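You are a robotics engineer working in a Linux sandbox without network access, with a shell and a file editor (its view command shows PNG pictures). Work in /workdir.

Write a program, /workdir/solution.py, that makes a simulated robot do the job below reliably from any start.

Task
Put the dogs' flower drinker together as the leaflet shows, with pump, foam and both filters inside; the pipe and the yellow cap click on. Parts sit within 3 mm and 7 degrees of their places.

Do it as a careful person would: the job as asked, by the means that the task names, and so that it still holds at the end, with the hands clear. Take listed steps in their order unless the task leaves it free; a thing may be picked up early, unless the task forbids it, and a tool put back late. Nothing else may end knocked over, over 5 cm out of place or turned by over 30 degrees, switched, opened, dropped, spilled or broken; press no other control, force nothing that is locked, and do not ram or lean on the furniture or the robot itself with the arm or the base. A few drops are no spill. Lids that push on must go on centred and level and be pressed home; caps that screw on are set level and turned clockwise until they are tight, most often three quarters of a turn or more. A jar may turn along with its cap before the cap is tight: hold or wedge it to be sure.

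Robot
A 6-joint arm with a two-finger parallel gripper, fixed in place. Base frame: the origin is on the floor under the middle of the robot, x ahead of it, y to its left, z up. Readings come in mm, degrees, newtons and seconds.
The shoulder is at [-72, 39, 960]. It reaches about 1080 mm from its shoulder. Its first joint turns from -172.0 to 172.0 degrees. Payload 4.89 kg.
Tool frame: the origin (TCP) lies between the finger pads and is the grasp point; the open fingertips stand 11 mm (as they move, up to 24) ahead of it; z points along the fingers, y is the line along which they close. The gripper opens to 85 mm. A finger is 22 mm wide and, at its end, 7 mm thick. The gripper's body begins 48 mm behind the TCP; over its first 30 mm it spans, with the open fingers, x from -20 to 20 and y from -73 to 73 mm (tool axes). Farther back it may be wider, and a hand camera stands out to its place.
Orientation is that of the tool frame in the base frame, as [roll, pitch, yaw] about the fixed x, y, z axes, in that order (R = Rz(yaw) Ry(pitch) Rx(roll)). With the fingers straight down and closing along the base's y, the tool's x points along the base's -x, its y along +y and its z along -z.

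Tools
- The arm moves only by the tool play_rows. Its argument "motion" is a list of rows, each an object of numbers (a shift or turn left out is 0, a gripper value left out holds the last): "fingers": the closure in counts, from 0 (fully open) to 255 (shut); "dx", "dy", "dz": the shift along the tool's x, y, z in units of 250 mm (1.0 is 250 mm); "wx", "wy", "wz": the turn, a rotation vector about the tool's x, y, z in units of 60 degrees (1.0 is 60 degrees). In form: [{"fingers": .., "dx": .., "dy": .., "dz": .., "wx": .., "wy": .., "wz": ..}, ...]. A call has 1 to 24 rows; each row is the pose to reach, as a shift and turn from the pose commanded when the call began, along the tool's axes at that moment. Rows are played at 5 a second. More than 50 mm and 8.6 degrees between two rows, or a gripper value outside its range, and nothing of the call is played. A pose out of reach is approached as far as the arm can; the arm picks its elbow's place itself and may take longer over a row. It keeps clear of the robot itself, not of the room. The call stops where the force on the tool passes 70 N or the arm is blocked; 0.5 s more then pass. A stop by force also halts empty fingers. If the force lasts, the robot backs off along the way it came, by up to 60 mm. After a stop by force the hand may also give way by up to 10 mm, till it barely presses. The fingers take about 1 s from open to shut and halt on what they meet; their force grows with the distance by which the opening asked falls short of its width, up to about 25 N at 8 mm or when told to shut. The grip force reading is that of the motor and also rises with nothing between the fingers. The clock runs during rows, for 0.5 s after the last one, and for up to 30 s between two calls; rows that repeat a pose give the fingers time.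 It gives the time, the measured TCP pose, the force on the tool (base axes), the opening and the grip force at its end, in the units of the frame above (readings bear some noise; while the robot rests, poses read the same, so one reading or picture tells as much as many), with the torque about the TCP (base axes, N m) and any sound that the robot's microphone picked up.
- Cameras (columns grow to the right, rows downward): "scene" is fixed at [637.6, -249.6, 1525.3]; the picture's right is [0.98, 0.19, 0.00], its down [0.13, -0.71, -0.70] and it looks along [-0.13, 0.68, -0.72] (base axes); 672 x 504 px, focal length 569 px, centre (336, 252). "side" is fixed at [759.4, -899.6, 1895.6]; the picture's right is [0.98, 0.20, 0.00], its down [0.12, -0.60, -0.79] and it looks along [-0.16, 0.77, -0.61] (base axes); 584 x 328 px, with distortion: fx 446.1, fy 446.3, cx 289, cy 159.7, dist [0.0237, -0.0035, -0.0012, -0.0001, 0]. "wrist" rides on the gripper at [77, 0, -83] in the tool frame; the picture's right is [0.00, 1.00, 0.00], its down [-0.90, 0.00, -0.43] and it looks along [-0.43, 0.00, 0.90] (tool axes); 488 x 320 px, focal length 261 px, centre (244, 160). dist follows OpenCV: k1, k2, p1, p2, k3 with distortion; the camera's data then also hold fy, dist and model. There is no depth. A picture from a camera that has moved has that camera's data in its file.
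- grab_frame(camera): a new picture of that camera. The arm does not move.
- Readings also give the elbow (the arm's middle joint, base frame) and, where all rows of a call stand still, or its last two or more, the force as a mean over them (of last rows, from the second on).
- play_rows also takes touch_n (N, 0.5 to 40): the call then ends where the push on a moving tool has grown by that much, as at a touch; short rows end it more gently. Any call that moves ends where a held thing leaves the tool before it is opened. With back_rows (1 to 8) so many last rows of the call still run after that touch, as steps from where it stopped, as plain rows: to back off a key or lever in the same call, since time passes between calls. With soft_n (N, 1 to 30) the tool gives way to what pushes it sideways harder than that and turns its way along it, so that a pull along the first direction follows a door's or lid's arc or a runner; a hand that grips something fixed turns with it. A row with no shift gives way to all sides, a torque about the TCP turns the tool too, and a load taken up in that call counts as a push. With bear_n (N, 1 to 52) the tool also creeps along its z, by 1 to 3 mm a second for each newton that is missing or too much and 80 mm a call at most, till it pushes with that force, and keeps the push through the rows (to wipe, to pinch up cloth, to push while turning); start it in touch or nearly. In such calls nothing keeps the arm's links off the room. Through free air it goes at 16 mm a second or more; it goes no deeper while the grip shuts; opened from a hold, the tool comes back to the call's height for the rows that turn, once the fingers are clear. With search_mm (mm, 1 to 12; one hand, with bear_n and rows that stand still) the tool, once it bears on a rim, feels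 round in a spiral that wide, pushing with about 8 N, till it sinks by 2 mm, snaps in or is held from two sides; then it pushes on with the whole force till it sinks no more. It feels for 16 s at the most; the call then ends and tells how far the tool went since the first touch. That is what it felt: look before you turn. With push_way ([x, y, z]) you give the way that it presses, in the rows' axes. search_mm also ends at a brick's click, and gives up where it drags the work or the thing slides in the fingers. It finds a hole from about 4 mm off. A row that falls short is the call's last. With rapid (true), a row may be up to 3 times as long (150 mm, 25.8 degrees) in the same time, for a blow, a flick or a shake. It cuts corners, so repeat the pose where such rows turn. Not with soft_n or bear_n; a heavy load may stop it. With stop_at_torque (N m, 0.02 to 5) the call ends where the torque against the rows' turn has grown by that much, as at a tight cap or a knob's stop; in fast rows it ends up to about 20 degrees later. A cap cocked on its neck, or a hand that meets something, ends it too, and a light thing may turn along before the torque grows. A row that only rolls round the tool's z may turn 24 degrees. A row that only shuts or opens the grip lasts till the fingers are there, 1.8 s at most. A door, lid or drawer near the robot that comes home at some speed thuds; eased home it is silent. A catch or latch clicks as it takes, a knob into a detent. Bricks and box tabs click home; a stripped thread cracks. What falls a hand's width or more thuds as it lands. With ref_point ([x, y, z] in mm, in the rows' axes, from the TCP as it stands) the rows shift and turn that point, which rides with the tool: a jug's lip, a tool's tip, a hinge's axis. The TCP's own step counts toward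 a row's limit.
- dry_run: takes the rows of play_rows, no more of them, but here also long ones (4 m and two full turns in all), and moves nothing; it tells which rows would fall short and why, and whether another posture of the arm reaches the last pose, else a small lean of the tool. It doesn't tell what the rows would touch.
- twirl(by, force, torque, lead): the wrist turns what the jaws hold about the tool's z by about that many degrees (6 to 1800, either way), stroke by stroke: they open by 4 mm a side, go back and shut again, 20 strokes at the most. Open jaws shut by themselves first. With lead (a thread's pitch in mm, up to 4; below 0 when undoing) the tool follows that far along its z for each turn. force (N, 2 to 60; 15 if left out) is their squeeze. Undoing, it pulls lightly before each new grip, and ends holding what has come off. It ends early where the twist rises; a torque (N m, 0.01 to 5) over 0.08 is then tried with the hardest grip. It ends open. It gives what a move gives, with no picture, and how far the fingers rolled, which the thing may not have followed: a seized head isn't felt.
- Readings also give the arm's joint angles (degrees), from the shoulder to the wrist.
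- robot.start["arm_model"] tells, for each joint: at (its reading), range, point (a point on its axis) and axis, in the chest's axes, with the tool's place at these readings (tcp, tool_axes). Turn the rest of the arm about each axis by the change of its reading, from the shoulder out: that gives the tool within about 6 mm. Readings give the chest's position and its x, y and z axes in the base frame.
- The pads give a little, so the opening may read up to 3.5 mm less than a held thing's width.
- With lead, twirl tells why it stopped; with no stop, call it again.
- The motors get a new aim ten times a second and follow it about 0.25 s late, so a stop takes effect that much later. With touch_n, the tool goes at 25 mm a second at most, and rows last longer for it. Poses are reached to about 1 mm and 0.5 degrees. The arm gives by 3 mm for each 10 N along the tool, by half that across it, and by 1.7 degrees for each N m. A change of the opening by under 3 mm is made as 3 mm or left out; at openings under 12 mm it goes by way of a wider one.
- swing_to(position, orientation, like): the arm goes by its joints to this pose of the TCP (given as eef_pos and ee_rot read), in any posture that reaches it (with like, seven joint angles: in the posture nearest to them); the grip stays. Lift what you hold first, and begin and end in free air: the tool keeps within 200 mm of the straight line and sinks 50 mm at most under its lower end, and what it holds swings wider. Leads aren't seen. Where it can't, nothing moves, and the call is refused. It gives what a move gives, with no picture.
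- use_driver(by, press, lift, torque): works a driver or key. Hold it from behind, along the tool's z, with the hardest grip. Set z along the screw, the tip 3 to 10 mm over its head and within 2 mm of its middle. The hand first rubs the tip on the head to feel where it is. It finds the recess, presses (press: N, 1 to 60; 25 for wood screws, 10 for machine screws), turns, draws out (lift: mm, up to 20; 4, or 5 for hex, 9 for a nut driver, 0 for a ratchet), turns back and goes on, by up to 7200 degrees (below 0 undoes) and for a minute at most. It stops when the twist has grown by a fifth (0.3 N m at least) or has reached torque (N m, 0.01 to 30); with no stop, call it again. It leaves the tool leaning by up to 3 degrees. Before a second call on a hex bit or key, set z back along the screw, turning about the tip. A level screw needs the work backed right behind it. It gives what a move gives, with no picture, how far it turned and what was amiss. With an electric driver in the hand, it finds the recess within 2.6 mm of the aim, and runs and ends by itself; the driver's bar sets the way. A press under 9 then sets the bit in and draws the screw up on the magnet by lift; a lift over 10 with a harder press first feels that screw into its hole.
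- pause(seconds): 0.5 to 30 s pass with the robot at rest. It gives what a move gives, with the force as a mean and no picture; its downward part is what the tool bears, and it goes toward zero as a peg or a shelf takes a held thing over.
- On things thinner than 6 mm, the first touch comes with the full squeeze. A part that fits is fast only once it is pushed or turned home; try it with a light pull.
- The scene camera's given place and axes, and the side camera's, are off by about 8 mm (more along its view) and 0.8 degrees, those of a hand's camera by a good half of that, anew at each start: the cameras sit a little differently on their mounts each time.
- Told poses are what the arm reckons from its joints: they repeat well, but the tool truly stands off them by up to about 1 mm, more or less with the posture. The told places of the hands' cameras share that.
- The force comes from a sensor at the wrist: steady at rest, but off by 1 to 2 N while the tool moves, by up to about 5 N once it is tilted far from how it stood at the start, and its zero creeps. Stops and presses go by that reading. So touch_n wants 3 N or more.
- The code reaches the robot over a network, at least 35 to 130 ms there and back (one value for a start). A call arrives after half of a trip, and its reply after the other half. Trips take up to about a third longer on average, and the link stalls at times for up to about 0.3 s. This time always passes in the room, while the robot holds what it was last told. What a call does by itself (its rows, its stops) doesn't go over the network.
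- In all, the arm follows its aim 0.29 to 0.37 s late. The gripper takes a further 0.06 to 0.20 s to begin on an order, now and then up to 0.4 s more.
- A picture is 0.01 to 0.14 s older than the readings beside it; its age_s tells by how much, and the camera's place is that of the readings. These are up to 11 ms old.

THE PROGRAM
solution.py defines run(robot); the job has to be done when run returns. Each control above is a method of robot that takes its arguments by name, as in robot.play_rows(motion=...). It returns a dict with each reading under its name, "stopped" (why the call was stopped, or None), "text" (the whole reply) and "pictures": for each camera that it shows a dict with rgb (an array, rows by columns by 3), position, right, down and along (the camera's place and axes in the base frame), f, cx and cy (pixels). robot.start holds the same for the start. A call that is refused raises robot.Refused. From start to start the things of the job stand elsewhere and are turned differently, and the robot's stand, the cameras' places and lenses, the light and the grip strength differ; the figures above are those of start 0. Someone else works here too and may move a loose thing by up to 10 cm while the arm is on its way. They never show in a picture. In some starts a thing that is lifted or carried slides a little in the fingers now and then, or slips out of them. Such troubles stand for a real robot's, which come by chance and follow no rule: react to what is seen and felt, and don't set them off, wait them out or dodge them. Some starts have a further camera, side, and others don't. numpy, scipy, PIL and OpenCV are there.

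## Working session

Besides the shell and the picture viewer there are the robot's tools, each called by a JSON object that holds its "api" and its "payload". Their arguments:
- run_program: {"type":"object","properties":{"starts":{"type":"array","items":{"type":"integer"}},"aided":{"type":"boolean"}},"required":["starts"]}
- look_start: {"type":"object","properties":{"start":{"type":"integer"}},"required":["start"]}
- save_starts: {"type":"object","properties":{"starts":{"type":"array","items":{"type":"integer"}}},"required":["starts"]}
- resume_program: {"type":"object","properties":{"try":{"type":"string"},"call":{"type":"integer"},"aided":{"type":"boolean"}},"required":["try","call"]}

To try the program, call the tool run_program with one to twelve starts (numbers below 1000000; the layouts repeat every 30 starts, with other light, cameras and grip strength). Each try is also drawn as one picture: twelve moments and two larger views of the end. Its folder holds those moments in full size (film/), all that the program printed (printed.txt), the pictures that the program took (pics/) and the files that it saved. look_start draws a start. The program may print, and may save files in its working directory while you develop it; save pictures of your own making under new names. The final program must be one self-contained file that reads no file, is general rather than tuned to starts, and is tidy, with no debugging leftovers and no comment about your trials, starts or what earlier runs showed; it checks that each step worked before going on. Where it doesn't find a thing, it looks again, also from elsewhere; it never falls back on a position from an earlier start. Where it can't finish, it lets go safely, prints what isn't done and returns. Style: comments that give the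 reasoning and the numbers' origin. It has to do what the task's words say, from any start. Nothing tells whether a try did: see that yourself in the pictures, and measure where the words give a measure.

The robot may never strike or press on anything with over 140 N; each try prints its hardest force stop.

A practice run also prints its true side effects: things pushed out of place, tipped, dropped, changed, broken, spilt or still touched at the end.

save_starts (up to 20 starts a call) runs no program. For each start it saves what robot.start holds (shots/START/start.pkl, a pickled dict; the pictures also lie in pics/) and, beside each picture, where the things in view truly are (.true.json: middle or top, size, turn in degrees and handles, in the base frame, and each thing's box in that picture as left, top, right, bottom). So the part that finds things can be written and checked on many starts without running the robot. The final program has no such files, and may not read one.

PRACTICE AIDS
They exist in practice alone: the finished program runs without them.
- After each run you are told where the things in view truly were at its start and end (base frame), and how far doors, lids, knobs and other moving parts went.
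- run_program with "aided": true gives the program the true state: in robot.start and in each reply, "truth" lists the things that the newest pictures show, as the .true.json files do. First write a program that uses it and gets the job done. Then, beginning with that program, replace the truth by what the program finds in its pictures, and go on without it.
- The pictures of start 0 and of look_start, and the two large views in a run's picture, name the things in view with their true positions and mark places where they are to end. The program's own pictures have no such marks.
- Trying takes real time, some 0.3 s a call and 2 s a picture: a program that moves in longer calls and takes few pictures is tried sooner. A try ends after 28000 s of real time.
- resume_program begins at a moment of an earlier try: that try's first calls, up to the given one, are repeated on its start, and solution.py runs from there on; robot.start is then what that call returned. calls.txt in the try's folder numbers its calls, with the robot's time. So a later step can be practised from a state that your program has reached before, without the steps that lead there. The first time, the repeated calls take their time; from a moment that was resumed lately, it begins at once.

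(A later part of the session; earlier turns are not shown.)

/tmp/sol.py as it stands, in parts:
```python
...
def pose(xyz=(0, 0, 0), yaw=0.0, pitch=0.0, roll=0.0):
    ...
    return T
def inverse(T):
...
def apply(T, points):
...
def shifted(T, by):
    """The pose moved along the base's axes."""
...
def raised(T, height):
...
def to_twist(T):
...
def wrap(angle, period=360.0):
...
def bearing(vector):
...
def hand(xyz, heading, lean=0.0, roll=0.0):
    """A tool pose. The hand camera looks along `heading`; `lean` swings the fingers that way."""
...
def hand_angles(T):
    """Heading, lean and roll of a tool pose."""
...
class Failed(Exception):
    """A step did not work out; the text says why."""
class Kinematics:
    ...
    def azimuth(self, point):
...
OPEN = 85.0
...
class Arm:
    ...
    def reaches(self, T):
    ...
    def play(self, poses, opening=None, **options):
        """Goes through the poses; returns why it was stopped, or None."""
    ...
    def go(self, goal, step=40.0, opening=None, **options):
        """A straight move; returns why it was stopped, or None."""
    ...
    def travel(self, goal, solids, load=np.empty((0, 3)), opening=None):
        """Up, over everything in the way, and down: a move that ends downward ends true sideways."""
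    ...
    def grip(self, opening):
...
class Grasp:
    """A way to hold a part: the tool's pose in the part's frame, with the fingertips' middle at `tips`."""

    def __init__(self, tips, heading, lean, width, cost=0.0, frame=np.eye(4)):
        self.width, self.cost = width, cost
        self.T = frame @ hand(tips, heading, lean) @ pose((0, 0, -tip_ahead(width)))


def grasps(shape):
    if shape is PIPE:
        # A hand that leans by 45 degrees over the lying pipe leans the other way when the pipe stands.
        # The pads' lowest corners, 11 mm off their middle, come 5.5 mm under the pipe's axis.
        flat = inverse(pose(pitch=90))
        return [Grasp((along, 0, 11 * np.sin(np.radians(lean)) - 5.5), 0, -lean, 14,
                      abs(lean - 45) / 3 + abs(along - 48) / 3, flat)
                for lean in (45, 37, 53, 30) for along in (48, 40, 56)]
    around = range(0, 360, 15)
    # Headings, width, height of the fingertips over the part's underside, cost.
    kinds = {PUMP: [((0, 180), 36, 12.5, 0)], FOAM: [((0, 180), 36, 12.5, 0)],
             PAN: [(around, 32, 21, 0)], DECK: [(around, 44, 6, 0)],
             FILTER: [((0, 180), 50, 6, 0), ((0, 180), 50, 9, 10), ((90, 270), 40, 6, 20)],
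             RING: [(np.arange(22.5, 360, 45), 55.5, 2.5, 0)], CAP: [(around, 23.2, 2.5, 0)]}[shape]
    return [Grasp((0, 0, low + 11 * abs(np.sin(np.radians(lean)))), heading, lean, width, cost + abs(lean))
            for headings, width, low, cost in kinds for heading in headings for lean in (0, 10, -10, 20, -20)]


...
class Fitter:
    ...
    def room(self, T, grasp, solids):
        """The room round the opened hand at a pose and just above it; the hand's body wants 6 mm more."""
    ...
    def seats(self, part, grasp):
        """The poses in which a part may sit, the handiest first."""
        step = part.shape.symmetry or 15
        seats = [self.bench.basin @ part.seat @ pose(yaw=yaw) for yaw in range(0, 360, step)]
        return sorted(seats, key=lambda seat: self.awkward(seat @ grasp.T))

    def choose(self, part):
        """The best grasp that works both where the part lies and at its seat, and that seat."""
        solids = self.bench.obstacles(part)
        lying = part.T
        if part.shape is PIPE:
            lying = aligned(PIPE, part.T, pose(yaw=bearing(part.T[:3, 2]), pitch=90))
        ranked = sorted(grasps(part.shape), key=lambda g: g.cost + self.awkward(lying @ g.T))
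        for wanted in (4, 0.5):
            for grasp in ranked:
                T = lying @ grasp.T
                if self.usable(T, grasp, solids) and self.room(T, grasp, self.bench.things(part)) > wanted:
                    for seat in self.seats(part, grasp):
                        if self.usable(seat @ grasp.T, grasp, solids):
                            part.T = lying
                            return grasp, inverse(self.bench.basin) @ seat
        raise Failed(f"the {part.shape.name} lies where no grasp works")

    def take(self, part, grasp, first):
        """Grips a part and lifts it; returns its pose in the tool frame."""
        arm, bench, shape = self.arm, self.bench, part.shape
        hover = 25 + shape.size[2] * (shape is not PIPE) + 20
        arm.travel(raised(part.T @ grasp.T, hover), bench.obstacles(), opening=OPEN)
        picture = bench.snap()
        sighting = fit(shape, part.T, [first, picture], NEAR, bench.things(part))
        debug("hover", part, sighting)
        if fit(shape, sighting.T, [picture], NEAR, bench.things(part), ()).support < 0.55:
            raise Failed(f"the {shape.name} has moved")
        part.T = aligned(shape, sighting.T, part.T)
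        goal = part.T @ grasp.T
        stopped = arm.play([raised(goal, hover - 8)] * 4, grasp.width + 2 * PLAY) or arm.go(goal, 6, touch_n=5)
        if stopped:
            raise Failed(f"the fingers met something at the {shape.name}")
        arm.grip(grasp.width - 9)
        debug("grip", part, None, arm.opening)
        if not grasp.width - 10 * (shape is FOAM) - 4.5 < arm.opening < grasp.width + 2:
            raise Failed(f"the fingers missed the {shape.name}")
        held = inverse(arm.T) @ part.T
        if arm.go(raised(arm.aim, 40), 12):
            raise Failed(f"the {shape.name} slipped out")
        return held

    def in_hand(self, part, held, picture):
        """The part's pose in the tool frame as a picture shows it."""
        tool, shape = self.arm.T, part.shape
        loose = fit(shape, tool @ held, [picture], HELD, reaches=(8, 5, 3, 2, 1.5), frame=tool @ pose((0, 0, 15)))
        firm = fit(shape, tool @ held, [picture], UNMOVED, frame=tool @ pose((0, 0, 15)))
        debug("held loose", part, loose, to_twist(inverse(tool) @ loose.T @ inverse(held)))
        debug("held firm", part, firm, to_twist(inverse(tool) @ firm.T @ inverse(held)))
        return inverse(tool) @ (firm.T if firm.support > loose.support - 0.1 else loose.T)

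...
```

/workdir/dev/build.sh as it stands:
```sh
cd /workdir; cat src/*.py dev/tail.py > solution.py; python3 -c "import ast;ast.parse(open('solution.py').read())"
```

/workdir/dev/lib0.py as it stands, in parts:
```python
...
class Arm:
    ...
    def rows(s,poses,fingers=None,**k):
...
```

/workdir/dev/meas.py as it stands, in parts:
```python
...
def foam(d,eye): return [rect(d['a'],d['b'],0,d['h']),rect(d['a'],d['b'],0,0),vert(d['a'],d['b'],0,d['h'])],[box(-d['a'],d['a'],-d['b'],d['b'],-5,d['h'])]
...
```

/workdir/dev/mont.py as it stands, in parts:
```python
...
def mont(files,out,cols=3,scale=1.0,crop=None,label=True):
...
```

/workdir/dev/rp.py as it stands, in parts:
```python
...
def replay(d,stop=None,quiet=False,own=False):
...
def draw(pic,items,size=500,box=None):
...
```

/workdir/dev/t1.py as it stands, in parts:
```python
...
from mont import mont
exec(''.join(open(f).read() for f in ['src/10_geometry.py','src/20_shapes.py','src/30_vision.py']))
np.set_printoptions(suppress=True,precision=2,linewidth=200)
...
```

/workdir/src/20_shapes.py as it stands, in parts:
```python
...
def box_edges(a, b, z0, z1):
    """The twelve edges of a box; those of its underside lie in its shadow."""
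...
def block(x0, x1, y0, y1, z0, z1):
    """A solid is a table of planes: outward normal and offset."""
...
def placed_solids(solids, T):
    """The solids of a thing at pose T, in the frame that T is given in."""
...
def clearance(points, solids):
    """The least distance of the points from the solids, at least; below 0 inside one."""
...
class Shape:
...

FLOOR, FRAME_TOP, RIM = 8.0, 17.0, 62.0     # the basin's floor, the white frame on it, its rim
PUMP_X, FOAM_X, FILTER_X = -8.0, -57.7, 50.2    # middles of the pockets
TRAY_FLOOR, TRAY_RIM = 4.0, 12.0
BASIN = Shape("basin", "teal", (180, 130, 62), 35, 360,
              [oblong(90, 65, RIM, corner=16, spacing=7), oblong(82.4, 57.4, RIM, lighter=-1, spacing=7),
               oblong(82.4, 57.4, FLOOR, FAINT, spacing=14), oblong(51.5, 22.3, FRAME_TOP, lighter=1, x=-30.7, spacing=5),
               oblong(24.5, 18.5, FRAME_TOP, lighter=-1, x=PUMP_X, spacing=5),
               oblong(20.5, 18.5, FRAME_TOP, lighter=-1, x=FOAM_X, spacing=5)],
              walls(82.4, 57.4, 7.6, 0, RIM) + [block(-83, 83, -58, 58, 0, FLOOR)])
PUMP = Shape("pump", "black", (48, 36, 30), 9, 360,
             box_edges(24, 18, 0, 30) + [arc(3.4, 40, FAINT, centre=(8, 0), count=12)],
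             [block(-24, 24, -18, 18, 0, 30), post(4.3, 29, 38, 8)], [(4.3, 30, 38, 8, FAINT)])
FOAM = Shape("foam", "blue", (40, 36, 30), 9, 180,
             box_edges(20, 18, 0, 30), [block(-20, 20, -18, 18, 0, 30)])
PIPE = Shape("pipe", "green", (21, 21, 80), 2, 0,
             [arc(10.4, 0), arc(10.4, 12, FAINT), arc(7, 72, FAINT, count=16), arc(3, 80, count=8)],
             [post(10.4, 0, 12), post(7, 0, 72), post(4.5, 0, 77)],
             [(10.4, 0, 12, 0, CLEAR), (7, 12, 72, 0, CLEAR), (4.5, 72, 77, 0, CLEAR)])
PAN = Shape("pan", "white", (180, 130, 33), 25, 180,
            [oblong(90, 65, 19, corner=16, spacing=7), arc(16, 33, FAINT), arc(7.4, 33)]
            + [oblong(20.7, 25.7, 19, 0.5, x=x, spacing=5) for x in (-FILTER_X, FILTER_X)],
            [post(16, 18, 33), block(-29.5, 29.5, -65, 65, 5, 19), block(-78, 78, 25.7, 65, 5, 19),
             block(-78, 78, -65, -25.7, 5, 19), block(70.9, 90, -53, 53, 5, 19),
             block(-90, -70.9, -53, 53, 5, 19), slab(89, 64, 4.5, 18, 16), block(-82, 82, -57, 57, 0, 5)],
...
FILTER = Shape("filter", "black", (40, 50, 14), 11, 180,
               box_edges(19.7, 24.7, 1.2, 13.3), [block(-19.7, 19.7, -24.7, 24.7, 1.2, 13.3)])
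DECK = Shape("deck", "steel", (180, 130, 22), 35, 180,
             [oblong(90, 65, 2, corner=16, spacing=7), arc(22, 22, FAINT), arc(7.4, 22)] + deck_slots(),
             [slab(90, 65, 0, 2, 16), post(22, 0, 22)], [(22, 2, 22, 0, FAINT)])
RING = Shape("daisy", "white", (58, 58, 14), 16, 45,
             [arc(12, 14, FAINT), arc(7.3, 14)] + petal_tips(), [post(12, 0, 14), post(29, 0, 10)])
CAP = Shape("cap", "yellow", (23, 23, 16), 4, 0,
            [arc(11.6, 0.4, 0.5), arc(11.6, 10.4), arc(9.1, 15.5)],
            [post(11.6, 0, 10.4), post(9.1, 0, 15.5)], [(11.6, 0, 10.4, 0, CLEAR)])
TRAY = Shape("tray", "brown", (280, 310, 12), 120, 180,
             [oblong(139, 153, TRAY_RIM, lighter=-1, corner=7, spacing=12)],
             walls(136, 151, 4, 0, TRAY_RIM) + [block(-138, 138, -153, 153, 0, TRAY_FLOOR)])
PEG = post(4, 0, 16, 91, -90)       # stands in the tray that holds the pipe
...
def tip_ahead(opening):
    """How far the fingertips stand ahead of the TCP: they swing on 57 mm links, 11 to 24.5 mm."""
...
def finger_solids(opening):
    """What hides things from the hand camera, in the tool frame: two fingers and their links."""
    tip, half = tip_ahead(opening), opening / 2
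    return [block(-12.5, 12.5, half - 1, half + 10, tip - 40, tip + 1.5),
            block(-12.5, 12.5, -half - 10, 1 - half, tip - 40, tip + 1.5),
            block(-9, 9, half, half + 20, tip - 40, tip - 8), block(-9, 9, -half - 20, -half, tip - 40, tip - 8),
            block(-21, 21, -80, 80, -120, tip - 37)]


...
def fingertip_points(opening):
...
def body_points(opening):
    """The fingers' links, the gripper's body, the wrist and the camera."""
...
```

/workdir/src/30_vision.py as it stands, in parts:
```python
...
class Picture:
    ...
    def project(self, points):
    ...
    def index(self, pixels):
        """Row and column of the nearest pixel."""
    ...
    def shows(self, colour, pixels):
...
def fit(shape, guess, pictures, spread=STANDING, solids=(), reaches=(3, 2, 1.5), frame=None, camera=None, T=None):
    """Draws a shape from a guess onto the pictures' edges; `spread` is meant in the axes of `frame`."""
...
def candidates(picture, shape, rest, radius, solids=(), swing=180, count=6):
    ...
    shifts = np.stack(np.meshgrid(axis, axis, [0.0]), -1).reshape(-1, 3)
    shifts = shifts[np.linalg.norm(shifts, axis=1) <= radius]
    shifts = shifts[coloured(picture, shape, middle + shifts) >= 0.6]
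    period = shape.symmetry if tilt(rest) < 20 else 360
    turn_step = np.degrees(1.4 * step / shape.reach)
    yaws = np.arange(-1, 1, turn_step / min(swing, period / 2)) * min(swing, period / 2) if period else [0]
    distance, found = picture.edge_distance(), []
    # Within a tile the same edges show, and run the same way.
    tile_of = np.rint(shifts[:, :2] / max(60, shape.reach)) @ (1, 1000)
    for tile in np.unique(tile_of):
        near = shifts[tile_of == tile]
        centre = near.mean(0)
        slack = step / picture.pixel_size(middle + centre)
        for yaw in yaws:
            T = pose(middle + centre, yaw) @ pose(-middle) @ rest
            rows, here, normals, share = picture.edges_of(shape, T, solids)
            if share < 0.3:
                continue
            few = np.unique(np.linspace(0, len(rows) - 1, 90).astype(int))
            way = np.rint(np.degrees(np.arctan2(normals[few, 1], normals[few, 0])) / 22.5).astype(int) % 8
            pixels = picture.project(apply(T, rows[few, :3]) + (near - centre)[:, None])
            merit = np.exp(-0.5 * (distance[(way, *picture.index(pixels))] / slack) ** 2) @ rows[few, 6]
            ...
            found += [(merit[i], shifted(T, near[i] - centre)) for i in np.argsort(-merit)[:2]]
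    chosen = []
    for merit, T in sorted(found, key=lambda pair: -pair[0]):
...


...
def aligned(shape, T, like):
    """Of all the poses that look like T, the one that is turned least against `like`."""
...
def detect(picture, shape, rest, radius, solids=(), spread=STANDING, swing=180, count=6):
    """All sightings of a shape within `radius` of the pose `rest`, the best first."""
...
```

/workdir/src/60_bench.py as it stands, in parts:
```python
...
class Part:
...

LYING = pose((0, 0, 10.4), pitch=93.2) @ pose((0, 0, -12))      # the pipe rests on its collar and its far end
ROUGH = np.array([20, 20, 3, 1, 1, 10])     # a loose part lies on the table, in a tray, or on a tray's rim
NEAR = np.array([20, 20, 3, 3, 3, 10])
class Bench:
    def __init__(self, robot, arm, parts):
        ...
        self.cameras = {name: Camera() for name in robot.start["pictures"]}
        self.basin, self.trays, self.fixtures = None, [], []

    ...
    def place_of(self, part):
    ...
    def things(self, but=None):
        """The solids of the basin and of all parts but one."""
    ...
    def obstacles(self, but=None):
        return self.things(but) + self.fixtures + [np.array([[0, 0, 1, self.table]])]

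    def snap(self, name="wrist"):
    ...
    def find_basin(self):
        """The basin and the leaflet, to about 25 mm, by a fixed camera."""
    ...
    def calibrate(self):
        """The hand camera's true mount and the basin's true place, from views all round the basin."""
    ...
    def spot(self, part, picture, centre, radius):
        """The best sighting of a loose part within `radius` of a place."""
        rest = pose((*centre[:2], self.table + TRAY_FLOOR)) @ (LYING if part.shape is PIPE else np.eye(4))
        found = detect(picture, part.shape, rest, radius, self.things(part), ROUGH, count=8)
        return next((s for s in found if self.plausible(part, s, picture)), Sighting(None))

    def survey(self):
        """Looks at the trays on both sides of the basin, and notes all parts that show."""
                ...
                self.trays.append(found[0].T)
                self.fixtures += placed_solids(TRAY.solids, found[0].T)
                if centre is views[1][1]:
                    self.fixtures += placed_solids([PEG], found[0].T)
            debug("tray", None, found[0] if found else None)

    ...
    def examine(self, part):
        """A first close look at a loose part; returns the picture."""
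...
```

{"api": "run_program", "payload": {"starts": [16], "aided": true}}

```text
start 16: the program ran to its end; ended at 124 s after 47 calls; force stops 0; side effects: none; picture: runs/008_start16/film.png
truly, at the start (base frame, mm): drinker basin middle [605.0, 431.0, 771.0], turned 18.0 degrees; drinker pump middle [279.0, 603.0, 764.0], turned 2.0 degrees; filter foam middle [376.0, 587.0, 759.0], turned 79.0 degrees; filter pan middle [420.0, 722.0, 760.0], turned -32.0 degrees; charcoal filter middle [716.0, 294.0, 751.0], turned -55.0 degrees; charcoal filter middle [730.0, 215.0, 751.0], turned -54.0 degrees; drinking deck middle [885.0, 299.0, 755.0], turned -54.0 degrees; daisy ring middle [832.0, 168.0, 751.0], turned -54.0 degrees; riser pipe middle [430.0, 516.0, 753.0], turned 49.0 degrees; spout cap middle [809.0, 249.0, 752.0], turned 31.0 degrees
truly, at the end (base frame, mm): drinker basin middle [605.0, 431.0, 771.0], turned 18.0 degrees; drinker pump middle [597.0, 428.0, 768.0], turned 19.0 degrees; filter foam middle [549.0, 414.0, 767.0], turned 18.0 degrees; filter pan middle [420.0, 722.0, 760.0], turned -32.0 degrees; charcoal filter middle [716.0, 294.0, 751.0], turned -55.0 degrees; charcoal filter middle [730.0, 215.0, 751.0], turned -54.0 degrees; drinking deck middle [885.0, 299.0, 755.0], turned -54.0 degrees; daisy ring middle [832.0, 168.0, 751.0], turned -54.0 degrees; riser pipe middle [427.0, 518.0, 752.0], turned 132.0 degrees; spout cap middle [809.0, 249.0, 752.0], turned 31.0 degrees; drinker parts tray middle [388.0, 671.0, 748.0], turned -32.0 degrees; drinker leaflet middle [859.0, 641.0, 873.0], turned -45.0 degrees; teal t-shirt middle [203.0, 905.0, 786.0], its own corners (two of the hem, then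 the upper outer ends) [[243.0, 805.0, 742.0], [233.0, 841.0, 741.0], [300.0, 865.0, 770.0], [289.0, 855.0, 744.0]], the middle of its top edge [177.0, 962.0, 819.0], 13% lying open
] survey cap m0.89 s0.89 c1.00 v1.00 at [809.1 250.  750.9] err [ 0.1  1.  -1.1] tilt 0/0
[17] tray  m0.75 s0.75 c0.95 v0.58
[17] tray  m0.89 s0.89 c0.98 v0.90
[19] examine foam m1.00 s1.00 c1.00 v1.00 at [374.6 587.2 760.4] err [-1.4  0.2  1.4] tilt 0/0
[21] hover foam m0.99 s0.99 c0.86 v1.00 at [374.6 587.2 759.5] err [-1.4  0.2  0.5] tilt 0/0
[24] grip foam 29.5
[27] held loose foam m0.71 s0.76 c0.65 v0.52 at [552.6 413.5 830.8] err [ 3.6 -0.5 -5.2] tilt 1/2 [-3.8 -1.2  5.8  0.4  1.3 -0.6]
[27] held firm foam m0.26 s0.50 c0.35 v0.55 at [548.8 413.7 836.6] err [-0.2 -0.3  0.6] tilt 1/0 [ 0.3 -0.1  0.   0.  -0.1  0. ]
[27] basin  m0.62 s0.85 c0.92 v0.36 [ 0.4 -0.2  0.2  0.   0.   0. ]
[28] down foam stopped in row 15: the force on the tool changed by as much as was asked; the commanded pose now lies on the row's line, as far along as the tool got [ 1.  -0.2  3.1  0.1 -0.1  0.2] [ 0.  -0.6 -0.2]
[31] placed foam m0.90 s0.92 c1.00 v0.49 at [549.9 414.8 765.2] err [ 0.9  0.8 -1.8] tilt 15/1 [0.8 0.2 2.8 0.1 0.6 0.3]
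[33] examine pump m0.89 s0.89 c0.98 v1.00 at [278.  603.3 760.2] err [-1.   0.3 -3.8] tilt 0/1
[35] hover pump m0.95 s0.95 c0.86 v1.00 at [278.3 603.5 759.3] err [-0.7  0.5 -4.7] tilt 0/1
[38] grip pump 36.0
[41] held loose pump m0.44 s0.77 c0.40 v0.51 at [595.4 429.  838.7] err [-0.6  1.  -2.3] tilt 1/1 [ 0.4  0.6 -2.2 -0.3 -1.6  0.5]
[41] held firm pump m0.40 s0.67 c0.43 v0.49 at [596.1 428.7 836.7] err [ 0.1  0.7 -4.3] tilt 1/0 [-0.7  0.2 -0.1 -0.1 -0.   1.8]
[41] basin  m0.85 s0.85 c0.82 v0.57 [-0.   0.2  0.  -0.  -0.   0.1]
[42] down pump stopped in row 16: the force on the tool changed by as much as was asked; the commanded pose now lies on the row's line, as far along as the tool got [ 0.7 -0.2  1.2 -0.1 -0.2 -0.3] [ 0.  -0.3  0.8]
[45] placed pump m0.95 s0.95 c0.74 v0.82 at [596.1 429.1 763.2] err [-0.9  1.1 -4.8] tilt 0/1 [-0.1 -0.   0.8 -0.  -0.9  1.4]
[47] examine pipe m0.94 s0.94 c0.91 v1.00 at [426.7 518.9 754.1] err [-0.3  0.9  2.1] tilt 93/93
Traceback (most recent call last):
  File "solution.py", line 1065, in run
    try: _run(_R)
         ~~~~^^^^
  File "solution.py", line 1024, in run
    fitter.install(part)
    ~~~~~~~~~~~~~~^^^^^^
  File "solution.py", line 1008, in install
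    grasp, seat = self.choose(part)
                  ~~~~~~~~~~~^^^^^^
  File "solution.py", line 940, in choose
    raise Failed(f"the {part.shape.name} lies where no grasp works")
<run_path>.Failed: the pipe lies where no grasp works
cpu 51 calls 47
```

```bash
cd /workdir; export OMP_NUM_THREADS=1; ls runs/008_start16/pics | grep png | tr '\n' ' '; python3 - <<'E'
import sys,glob; sys.path[:0]=['dev']
from mont import mont
F=sorted(glob.glob('runs/008_start16/pics/*wrist.png'))
mont(F[-9:],'v/a.png',3,1.25)
E
```

```text
000_scene.png 000_side.png 000_wrist.png 001_scene.png 004_wrist.png 007_wrist.png 009_wrist.png 012_wrist.png 014_wrist.png 017_wrist.png 020_wrist.png 022_wrist.png 025_wrist.png 027_wrist.png 035_wrist.png 040_wrist.png 043_wrist.png 045_wrist.png 053_wrist.png 058_wrist.png 061_wrist.png 
```

View /workdir/v/a.png

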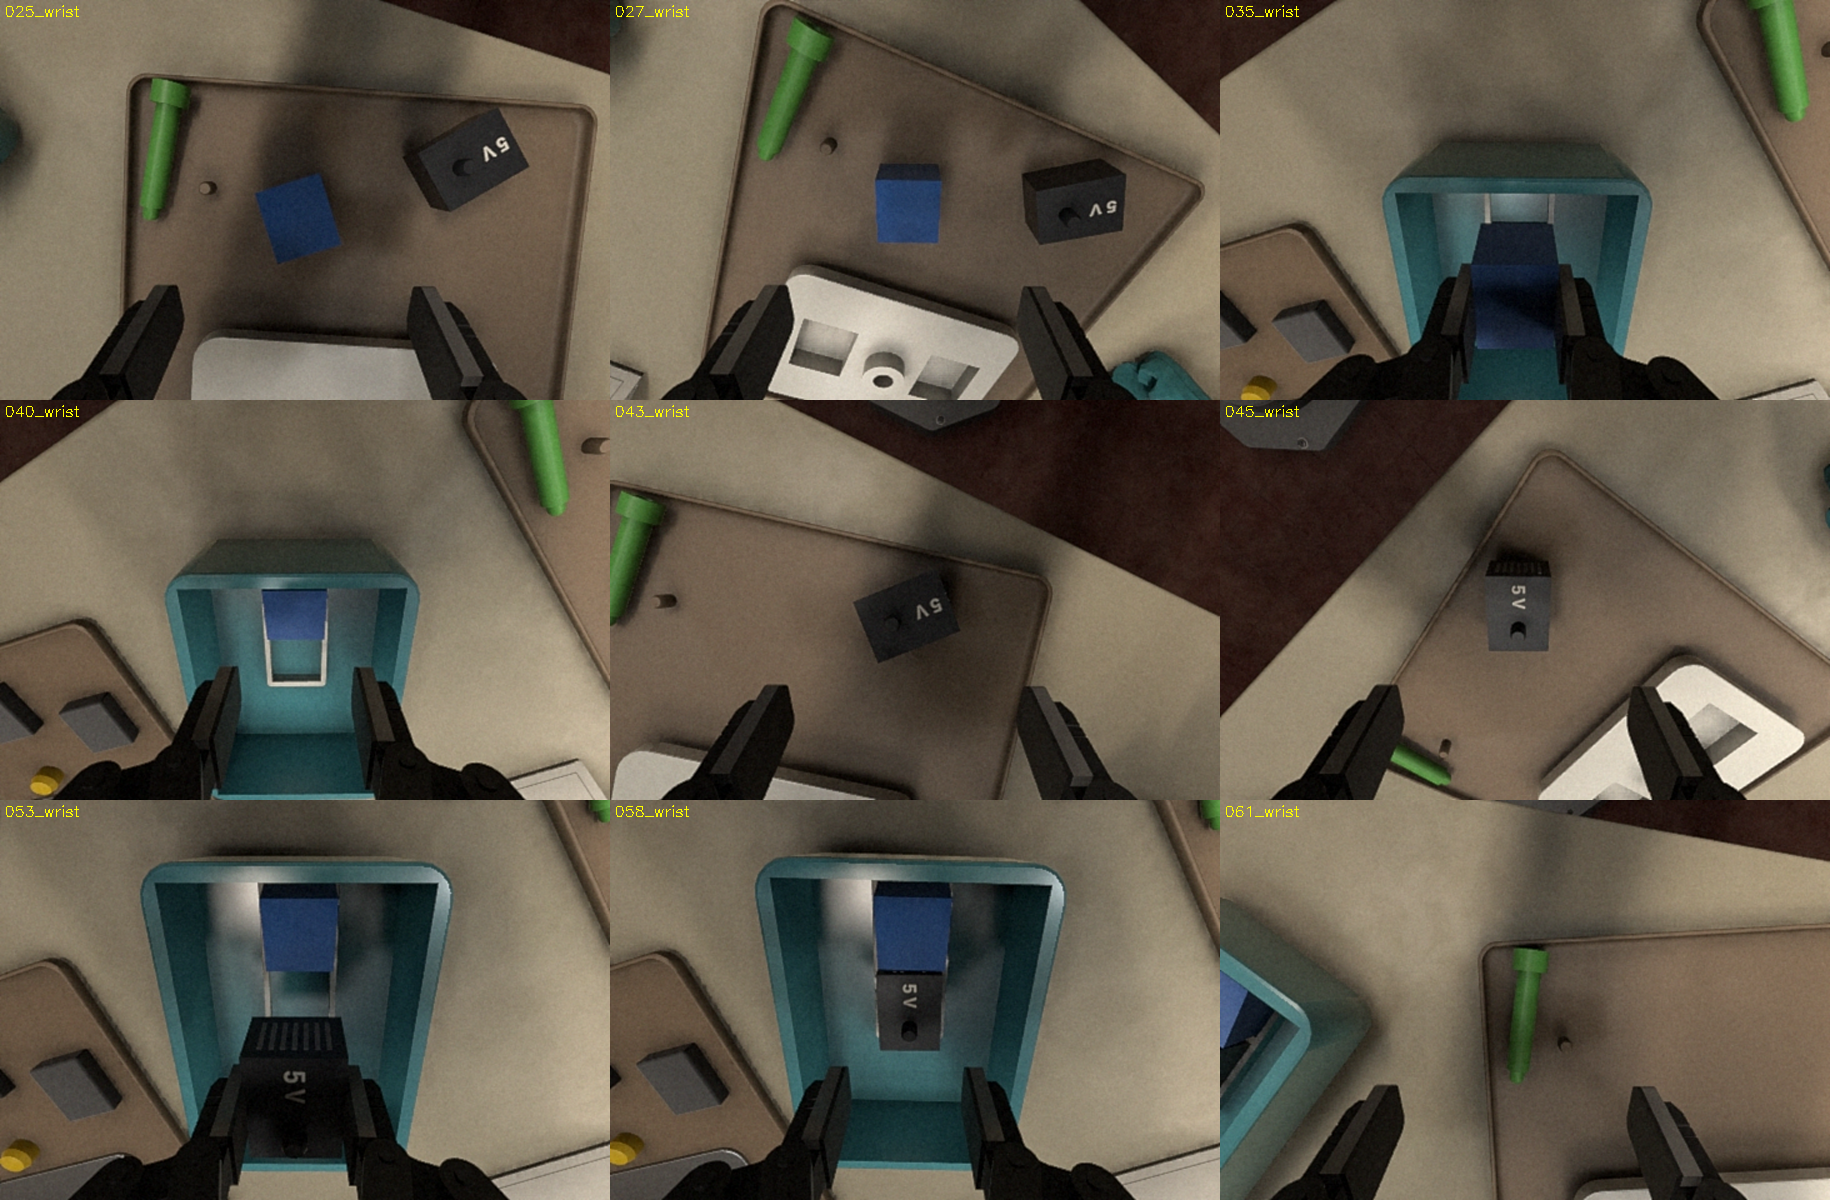

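```bash
cd /workdir; export OMP_NUM_THREADS=1; cat > /tmp/a.py <<'E'
import sys; sys.path[:0]=['dev']
from rp import *
import rp
ims=[]
src0=rp.source
rp.source=lambda d=None: src0(d)+'''
_ih=Fitter.in_hand
REC=[]
def ih(self,part,held,picture):
    r=_ih(self,part,held,picture); REC.append((part.shape,self.arm.T,held,r,picture)); return r
Fitter.in_hand=ih
def debug(*a): pass
Bench_survey=Bench.survey
'''
globals().update(replay('008*'))
for sh,tool,held,r,pic in REC:
    pic.rgb=255*(pic.rgb/255)**.6
    ims+=[draw(pic,[(sh,tool@held),(sh,tool@r)],700)]
mont(ims,'v/a.png',2)
for g_ in ranked[:12]:
    T=lying@g_.T; print(hand_angles(T),arm.reaches(T),fitter.room(T,g_,solids),fitter.room(T,g_,bench.things(part)),[(arm.reaches(s@g_.T),round(fitter.room(s@g_.T,g_,solids))) for s in fitter.seats(part,g_)[:3]])
E
time python3 /tmp/a.py
```

```text
-> Failed('the pipe lies where no grasp works')
[ 47.8 -47.9  -0. ] True -1.246986145770066 19.97449847629491 [(True, 21), (True, 17), (True, 27)]
[ 47.8 -47.9  -0. ] True -1.3667944111187467 16.687500169766622 [(True, 25), (True, 22), (True, 34)]
[ 47.8 -55.9  -0. ] True -1.3637871913408617 11.343195393879455 [(True, 31), (True, 26), (True, 32)]
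[ 47.8 -39.9  -0. ] True -1.414558108670903 22.261962742551304 [(True, 10), (True, 10), (True, 21)]
[ 47.8 -47.9  -0. ] True -0.3763360097433406 20.527802640245227 [(True, 19), (True, 16), (True, 24)]
[ 47.8 -32.9  -0. ] True -1.5362724358916893 18.087086490283582 [(True, 7), (True, 4), (True, 13)]
[ 47.8 -55.9  -0. ] False -1.561591150957014 10.865171094930929 [(True, 34), (True, 32), (True, 38)]
[ 47.8 -39.9  -0. ] True -1.686767598174285 21.09464607150244 [(True, 18), (True, 13), (True, 23)]
[ 47.8 -55.9  -0. ] True -0.24118659849129642 13.772763111847553 [(True, 25), (True, 22), (True, 25)]
[ 47.8 -39.9  -0. ] True -0.15694639842672586 18.22966622486689 [(True, 10), (True, 6), (True, 15)]
[ 47.8 -32.9  -0. ] True -1.6112308105370943 21.933055711642737 [(True, 7), (True, 4), (True, 16)]
[ 47.8 -32.9  -0. ] True -0.15005299278058715 18.1050947718756 [(True, 1), (True, 0), (True, 12)]
real	0m52.528s
user	0m52.228s
sys	0m0.260s
```

View /workdir/v/a.png

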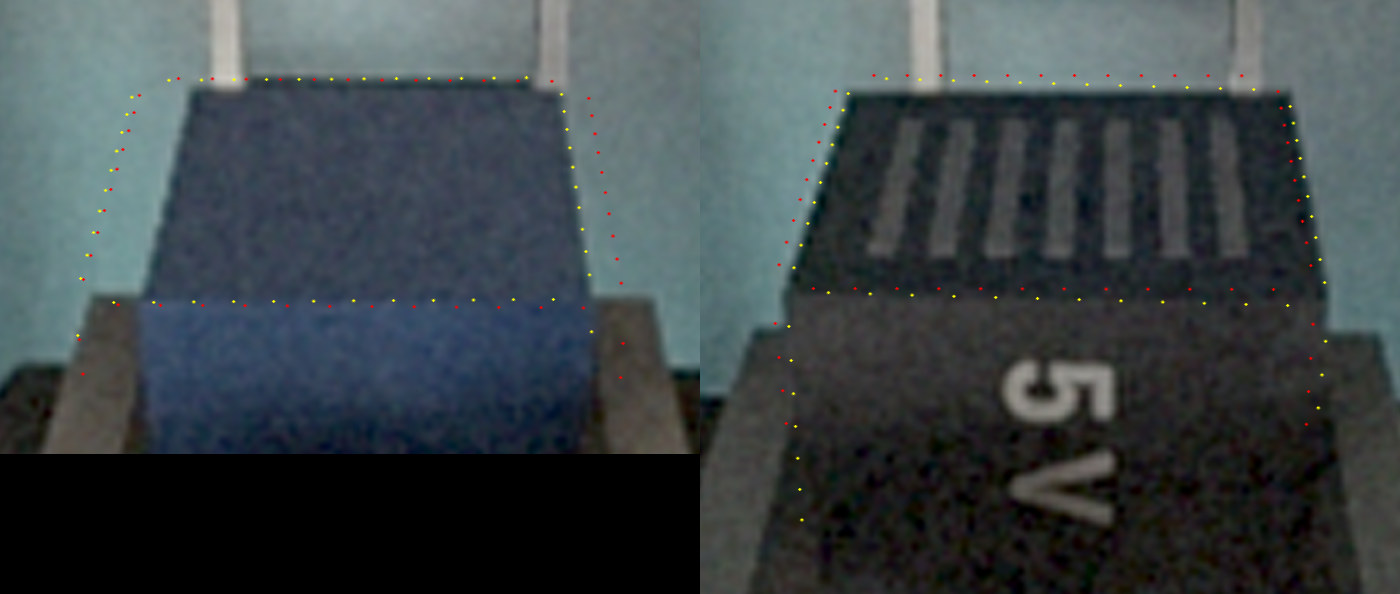

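```bash
cd /workdir; export OMP_NUM_THREADS=1; python3 - <<'E'
s=open('src/20_shapes.py').read()
s=s.replace('''FOAM = Shape("foam", "blue", (40, 36, 30), 9, 180,
             box_edges(20, 18, 0, 30), [block(-20, 20, -18, 18, 0, 30)])
''','''FOAM = foam(36)
''')
s=s.replace('''FLOOR, FRAME_TOP, RIM =''','''def foam(width):
    """The foam narrows evenly in a grip."""
    return Shape("foam", "blue", (40, width, 30), 9, 180, box_edges(20, width / 2, 0, 30),
                 [block(-20, 20, -width / 2, width / 2, 0, 30)])


FLOOR, FRAME_TOP, RIM =''')
s=s.replace('''block(-9, 9, half, half + 20, tip - 40, tip - 8), block(-9, 9, -half - 20, -half, tip - 40, tip - 8),
            block(-21, 21, -80, 80, -120, tip - 37)]''','''block(-9, 9, half, half + 20, tip - 40, tip - 8), block(-9, 9, -half - 20, -half, tip - 40, tip - 8),
            block(-21, 21, half, 80, -120, tip - 37), block(-21, 21, -80, -half, -120, tip - 37),
            block(-21, 21, -80, 80, -120, -46)]''')
open('src/20_shapes.py','w').write(s)
s=open('src/30_vision.py').read()
a=s.index("            few = np.unique(np.linspace"); b=s.index("    chosen = []")
s=s[:a]+'''            way = np.rint(np.degrees(np.arctan2(normals[:, 1], normals[:, 0])) / 22.5).astype(int) % 8
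            points, inward, best = apply(T, rows[:, :3]), picture.inward(shape, T, here, normals), near - centre
            for points_tried, kept in ((14, 25), (90, 2)):      # a few points weed out most places
                few = np.unique(np.linspace(0, len(rows) - 1, points_tried).astype(int))
                pixels = picture.project(points[few] + best[:, None])
                merit = np.exp(-0.5 * (distance[(way[few], *picture.index(pixels))] / slack) ** 2) @ rows[few, 6]
                merit *= picture.shows(shape.colour, pixels + inward[few]).mean(1) / rows[few, 6].sum()
                order = np.argsort(-merit)[:kept]
                best, merit = best[order], merit[order]
            found += [(m, shifted(T, shift)) for m, shift in zip(merit, best)]
'''+s[b:]
s=s.replace("shifts[:, :2] / max(60, shape.reach))","shifts[:, :2] / max(100, 1.5 * shape.reach))")
open('src/30_vision.py','w').write(s)
E
cat > src/70_fitter.py <<'E'


# ------------------------------------------------------------------------------------------------
# Taking and fitting parts
# ------------------------------------------------------------------------------------------------

class Grasp:
    """A way to hold a part: the tool's pose in the part's frame, with the fingertips' middle at `tips`."""

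    def __init__(self, tips, heading, lean, width, cost=0.0, frame=np.eye(4), play=5.0):
        self.width, self.cost = width, cost
        self.gape = width + 2 * play        # the opening when the fingers come down or let go
        self.T = frame @ hand(tips, heading, lean) @ pose((0, 0, -tip_ahead(width)))


def grasps(shape):
    if shape is PIPE:
        # A hand that leans by 45 degrees over the lying pipe leans the other way when the pipe stands.
        # The pads' lowest corners, 11 mm off their middle, come 5.5 mm under the pipe's axis.
        flat = inverse(pose(pitch=90))
        slanted = [Grasp((along, 0, 11 * np.sin(np.radians(lean)) - 5.5), 0, -lean, 14,
                         abs(lean - 45) / 3 + abs(along - 48) / 3, flat)
                   for lean in (45, 37, 53, 30) for along in (48, 40, 56)]
        upright = [Grasp((along, 0, -depth), heading, 0, width, cost, flat, 3.5) for heading in (0, 180)
                   for along, depth, width, cost in ((36, 5, 14, 0), (56, 4.5, 14, 5), (6, 7, 20.8, 5),
                                                     (6, 1.5, 20.8, 20), (-1, 1.5, 20.8, 25), (13, 1.5, 20.8, 25))]
        return slanted + upright
    around = range(0, 360, 15)
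    # Headings, width, height of the fingertips over the part's underside, cost.
    kinds = {PUMP: [((0, 180), 36, 12.5, 0)], FOAM: [((0, 180), 36, 12.5, 0)],
             PAN: [(around, 32, 21, 0)], DECK: [(around, 44, 6, 0)],
             FILTER: [((0, 180), 50, 6, 0), ((0, 180), 50, 9, 10), ((90, 270), 40, 6, 20)],
             RING: [(np.arange(22.5, 360, 45), 55.5, 2.5, 0)], CAP: [(around, 23.2, 2.5, 0)]}[shape]
    return [Grasp((0, 0, low + 11 * abs(np.sin(np.radians(lean)))), heading, lean, width, cost + abs(lean))
            for headings, width, low, cost in kinds for heading in headings for lean in (0, 10, -10, 20, -20)]


HELD = np.array([6, 1, 6, 1, 8, 1])         # how a part may shift in the fingers, in the tool's axes
UNMOVED = np.array([1, 1, 0.5, 0.3, 0.3, 0.3])


class Fitter:
    def __init__(self, arm, bench):
        self.arm, self.bench = arm, bench

    def room(self, T, grasp, solids):
        """The room round the opened hand at a pose and just above it; the hand's body wants 3 mm more."""
        tips = np.vstack([fingertip_points(grasp.width), fingertip_points(grasp.gape)])
        return min(min(clearance(apply(raised(T, rise), tips), solids),
                       clearance(apply(raised(T, rise), body_points(grasp.gape)), solids) - 3) for rise in (0, 15, 45))

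    def awkward(self, T):
        """The camera is best on the robot's side of the hand."""
        return abs(wrap(hand_angles(T)[0] - self.arm.kinematics.azimuth(T[:3, 3]))) / 30

    def usable(self, T, grasp, solids):
        return (T[2, 2] < -0.45 and all(self.arm.reaches(raised(T, rise)) for rise in (0, 90))
                and self.room(T, grasp, solids) > 0.2)

    def seats(self, part, grasp):
        """The poses in which a part may sit, the handiest first."""
        step = part.shape.symmetry or 15
        seats = [self.bench.basin @ part.seat @ pose(yaw=yaw) for yaw in range(0, 360, step)]
        return sorted(seats, key=lambda seat: self.awkward(seat @ grasp.T))

    def options(self, part, lying):
        """The grasps that work on a part that lies so, the best first."""
        solids, things = self.bench.obstacles(part), self.bench.things(part)
        tight = []
        for grasp in sorted(grasps(part.shape), key=lambda g: g.cost + self.awkward(lying @ g.T)):
            if self.usable(lying @ grasp.T, grasp, solids):
                if self.room(lying @ grasp.T, grasp, things) > 4:
                    yield grasp
                else:
                    tight.append(grasp)
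        yield from tight

    def direct(self, part, lying):
        """The best grasp that works both where the part lies and at its seat, and that seat."""
        solids = self.bench.obstacles(part)
        for grasp in self.options(part, lying):
            for seat in self.seats(part, grasp):
                if self.usable(seat @ grasp.T, grasp, solids):
                    return grasp, seat
        return None

    def detour(self, part):
        """A grasp for the part as it lies, and a free place to put it from where it can go to its seat."""
        bench, shape = self.bench, part.shape
        solids, things = bench.obstacles(part), bench.things(part)
        spots = [apply(tray, (x, y, TRAY_FLOOR)) for tray in bench.trays
                 for x in range(-90, 91, 30) for y in range(-105, 106, 30)]
        spots.sort(key=lambda spot: np.linalg.norm(spot - part.T[:3, 3]))
        outline = np.vstack([shape.edges[:, :3], shape.middle])
        for grasp in itertools.islice(self.options(part, part.T), 3):
            for spot, turn in itertools.product(spots, (140, -140, 110, -110, 70, -70, 0)):
                T = pose(spot, self.arm.kinematics.azimuth(spot) + turn) @ rest(shape)
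                points = apply(T, outline) * (1, 1, 0) + (0, 0, spot[2] + 6)
                if (clearance(points, things + bench.rims) > 24 and self.usable(T @ grasp.T, grasp, solids)
                        and self.direct(part, T)):
                    return grasp, T
        raise Failed(f"the {shape.name} lies where no grasp works")

    def take(self, part, grasp, first):
        """Grips a part and lifts it; returns its pose in the tool frame."""
        arm, bench, shape = self.arm, self.bench, part.shape
        hover = 45 + shape.size[2] * (shape is not PIPE)
        arm.travel(raised(part.T @ grasp.T, hover), bench.obstacles(), opening=OPEN)
        picture = bench.snap()
        sighting = fit(shape, part.T, [first, picture], NEAR, bench.things(part))
        debug("hover", part, sighting)
        if fit(shape, sighting.T, [picture], NEAR, bench.things(part), ()).support < 0.55:
            raise Failed(f"the {shape.name} has moved")
        part.T = aligned(shape, sighting.T, part.T)
        goal = part.T @ grasp.T
        stopped = arm.play([raised(goal, hover - 8)] * 4, grasp.gape) or arm.go(goal, 6, touch_n=5)
        if stopped and arm.T[2, 3] > goal[2, 3] + 1.5:
            raise Failed(f"the fingers met something at the {shape.name}")
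        arm.grip(grasp.width - (5 if shape is FOAM else 10))
        debug("grip", part, None, arm.opening, hand_angles(goal), stopped)
        if not grasp.width - 4.5 < arm.opening < grasp.width + 2:
            raise Failed(f"the fingers missed the {shape.name}")
        held = inverse(arm.T) @ part.T
        if arm.go(raised(arm.aim, 40), 12):
            raise Failed(f"the {shape.name} slipped out")
        return held

    def in_hand(self, part, held, picture):
        """The part's pose in the tool frame as a picture shows it."""
        tool, shape = self.arm.T, foam(self.arm.opening) if part.shape is FOAM else part.shape
        loose = fit(shape, tool @ held, [picture], HELD, reaches=(8, 5, 3, 2, 1.5), frame=tool @ pose((0, 0, 15)))
        firm = fit(shape, tool @ held, [picture], UNMOVED, reaches=(4, 3, 2, 1.5), frame=tool @ pose((0, 0, 15)))
        debug("held loose", part, loose, to_twist(pose((0, 0, -15)) @ inverse(tool) @ loose.T @ inverse(held) @ pose((0, 0, 15))))
        debug("held firm", part, firm, to_twist(pose((0, 0, -15)) @ inverse(tool) @ firm.T @ inverse(held) @ pose((0, 0, 15))))
        return inverse(tool) @ (firm.T if firm.support > loose.support - 0.2 else loose.T)

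    def lay_down(self, part, grasp, target, held):
        arm, bench = self.arm, self.bench
        part.T = None
        arm.travel(raised(target @ inverse(held), 25), bench.obstacles(part), apply(held, part.shape.edges[::3, :3]))
        held = self.in_hand(part, held, bench.snap())
        arm.go(raised(target @ inverse(held), -3), 5, touch_n=3)
        part.T = arm.T @ held
        arm.grip(grasp.gape)
        arm.go(raised(arm.aim, 40), 12)

    def put(self, part, grasp, seat, held):
        arm, bench, shape = self.arm, self.bench, part.shape
        part.T = None
        seat = inverse(bench.basin) @ seat
        solids = bench.obstacles(part)
        load = apply(held, shape.edges[::3, :3])
        goal = bench.basin @ seat @ inverse(held)
        hover = max([RIM] + [p.seat[2, 3] + p.shape.size[2] for p in bench.parts if p.fitted]) + 20 - seat[2, 3]
        arm.travel(raised(goal, hover), solids, load)
        picture = bench.snap()
        held = self.in_hand(part, held, picture)
        covers = placed_solids(shape.solids, arm.T @ held)
        for p in bench.parts:
            if p.fitted:
                covers += placed_solids(p.shape.solids, bench.place_of(p))
        sighting = fit(BASIN, bench.basin, [picture], solids=covers)
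        debug("basin", None, sighting, to_twist(inverse(bench.basin) @ sighting.T))
        goal = bench.basin @ seat @ inverse(held)
        down = lambda: (arm.T[:3, :3].T @ (0, 0, -1)).tolist()
        off = lambda: to_twist(inverse(bench.basin @ seat) @ arm.T @ held)
        stopped = arm.play([raised(goal, hover - 8)]) or arm.go(raised(goal, -4), 5, touch_n=6)
        debug("down", part, None, bool(stopped), off(), arm.force)
        if shape in (PIPE, CAP):
            stopped = arm.play([arm.aim] * 12, bear_n=25, push_way=down())
            debug("push", part, None, arm.text, off(), arm.force)
            arm.go(raised(arm.aim, 5))
            debug("ease", part, None, off(), arm.force)
        elif arm.T[2, 3] > goal[2, 3] + 2.5:
            stopped = arm.play([arm.aim] * 5, bear_n=10, search_mm=4, push_way=down())
            debug("search", part, None, arm.text, off(), arm.force)
        arm.grip(grasp.gape)
        arm.go(raised(arm.aim, hover), 12)
        part.fitted = True
        sighting = fit(shape, bench.basin @ seat, [bench.snap()], NEAR, bench.things(part), (5, 3, 2, 1.5))
        debug("placed", part, sighting, to_twist(inverse(bench.basin @ seat) @ sighting.T))

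    def install(self, part):
        for _ in range(3):
            first = self.bench.examine(part)
            if part.shape is PIPE:
                part.T = aligned(PIPE, part.T, pose(yaw=bearing(part.T[:3, 2]), pitch=90))
            plan = self.direct(part, part.T)
            grasp, target = plan or self.detour(part)
            held = self.take(part, grasp, first)
            if plan:
                return self.put(part, grasp, target, held)
            self.lay_down(part, grasp, target, held)


def run(robot):
    parts = [Part(FOAM, pose((FOAM_X, 0, FLOOR))), Part(PUMP, pose((PUMP_X, 0, FLOOR))), Part(PIPE, pose((0, 0, 38))),
             Part(PAN, pose((0, 0, 57))), Part(FILTER, pose((-FILTER_X, 0, 62))), Part(FILTER, pose((FILTER_X, 0, 62))),
             Part(DECK, pose((0, 0, 76))), Part(RING, pose((0, 0, 98))), Part(CAP, pose((0, 0, 112)))]
    arm = Arm(robot)
    bench = Bench(robot, arm, parts)
    fitter = Fitter(arm, bench)
    bench.find_basin()
    bench.calibrate()
    bench.survey()
    for part in parts:
        fitter.install(part)
E
python3 - <<'E'
s=open('/workdir/src/60_bench.py').read()
s=s.replace('''LYING = pose((0, 0, 10.4), pitch=93.2) @ pose((0, 0, -12))      # the pipe rests on its collar and its far end
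''','''def rest(shape):
    """How a part lies on a level floor; the pipe rests on its collar and its far end."""
    return pose((0, 0, 8.8), pitch=93.2) @ pose((0, 0, -40)) if shape is PIPE else np.eye(4)


''')
s=s.replace('''        rest = pose((*centre[:2], self.table + TRAY_FLOOR)) @ (LYING if part.shape is PIPE else np.eye(4))
        found = detect(picture, part.shape, rest,''','''        guess = pose((*centre[:2], self.table + TRAY_FLOOR)) @ rest(part.shape)
        found = detect(picture, part.shape, guess,''')
s=s.replace("self.basin, self.trays, self.fixtures = None, [], []","self.basin, self.trays, self.rims, self.fixtures = None, [], [], []")
s=s.replace("self.fixtures += placed_solids(TRAY.solids, found[0].T)","self.rims += placed_solids(TRAY.solids[:4], found[0].T)\n                self.fixtures += placed_solids(TRAY.solids[4:], found[0].T)")
s=s.replace("self.fixtures += placed_solids([PEG], found[0].T)","self.rims += placed_solids([PEG], found[0].T)")
s=s.replace("return self.things(but) + self.fixtures +","return self.things(but) + self.rims + self.fixtures +")
open('/workdir/src/60_bench.py','w').write(s)
E
sh dev/build.sh; cat > /tmp/a.py <<'E'
import sys; sys.path[:0]=['dev']
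from rp import *
globals().update(replay('008*'))
E
time python3 /tmp/a.py
```

```text
[17] survey pan m1.00 s1.00 c0.89 v0.99 at [419.5 722.1 761.2] err [-0.5  0.1  1.2] tilt 0/0
[17] survey deck m0.93 s0.93 c1.00 v1.00 at [886.6 301.1 754.8] err [ 1.6  2.1 -0.2] tilt 0/0
[17] survey pump m0.75 s0.75 c1.00 v1.00 at [277.9 603.4 758.8] err [-1.1  0.4 -5.2] tilt 0/0
[17] survey daisy m0.99 s0.99 c0.93 v1.00 at [832.9 169.4 748.6] err [ 0.9  1.4 -2.4] tilt 0/0
[17] survey foam m1.00 s1.00 c0.98 v1.00 at [374.9 586.8 758.5] err [-1.1 -0.2 -0.5] tilt 0/0
[17] survey pipe m0.83 s0.83 c0.91 v1.00 at [428.5 516.2 753.9] err [-1.5  0.2  0.9] tilt 93/93
[17] survey filter m0.98 s0.98 c1.00 v1.00 at [716.7 296.9 748.3] err [ 0.7  2.9 -2.7] tilt 0/0
[17] survey filter m0.97 s0.97 c0.97 v1.00 at [730.1 216.3 750.9] err [ 0.1  1.3 -0.1] tilt 0/0
[17] survey cap m0.91 s0.91 c1.00 v1.00 at [809.1 250.  750.9] err [ 0.1  1.  -1.1] tilt 0/0
[17] tray  m0.88 s0.88 c1.00 v0.89
[17] tray  m0.90 s0.90 c0.98 v0.94
[19] examine foam m1.00 s1.00 c1.00 v1.00 at [374.6 587.2 760.5] err [-1.4  0.2  1.5] tilt 0/0
[21] hover foam m0.99 s0.99 c0.86 v1.00 at [374.6 587.2 759.5] err [-1.4  0.2  0.5] tilt 0/0
[24] grip foam 29.5 [79.4  0.3  0.2] None
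-> Failed('the fingers missed the foam')
real	0m26.391s
user	0m26.075s
sys	0m0.231s
```

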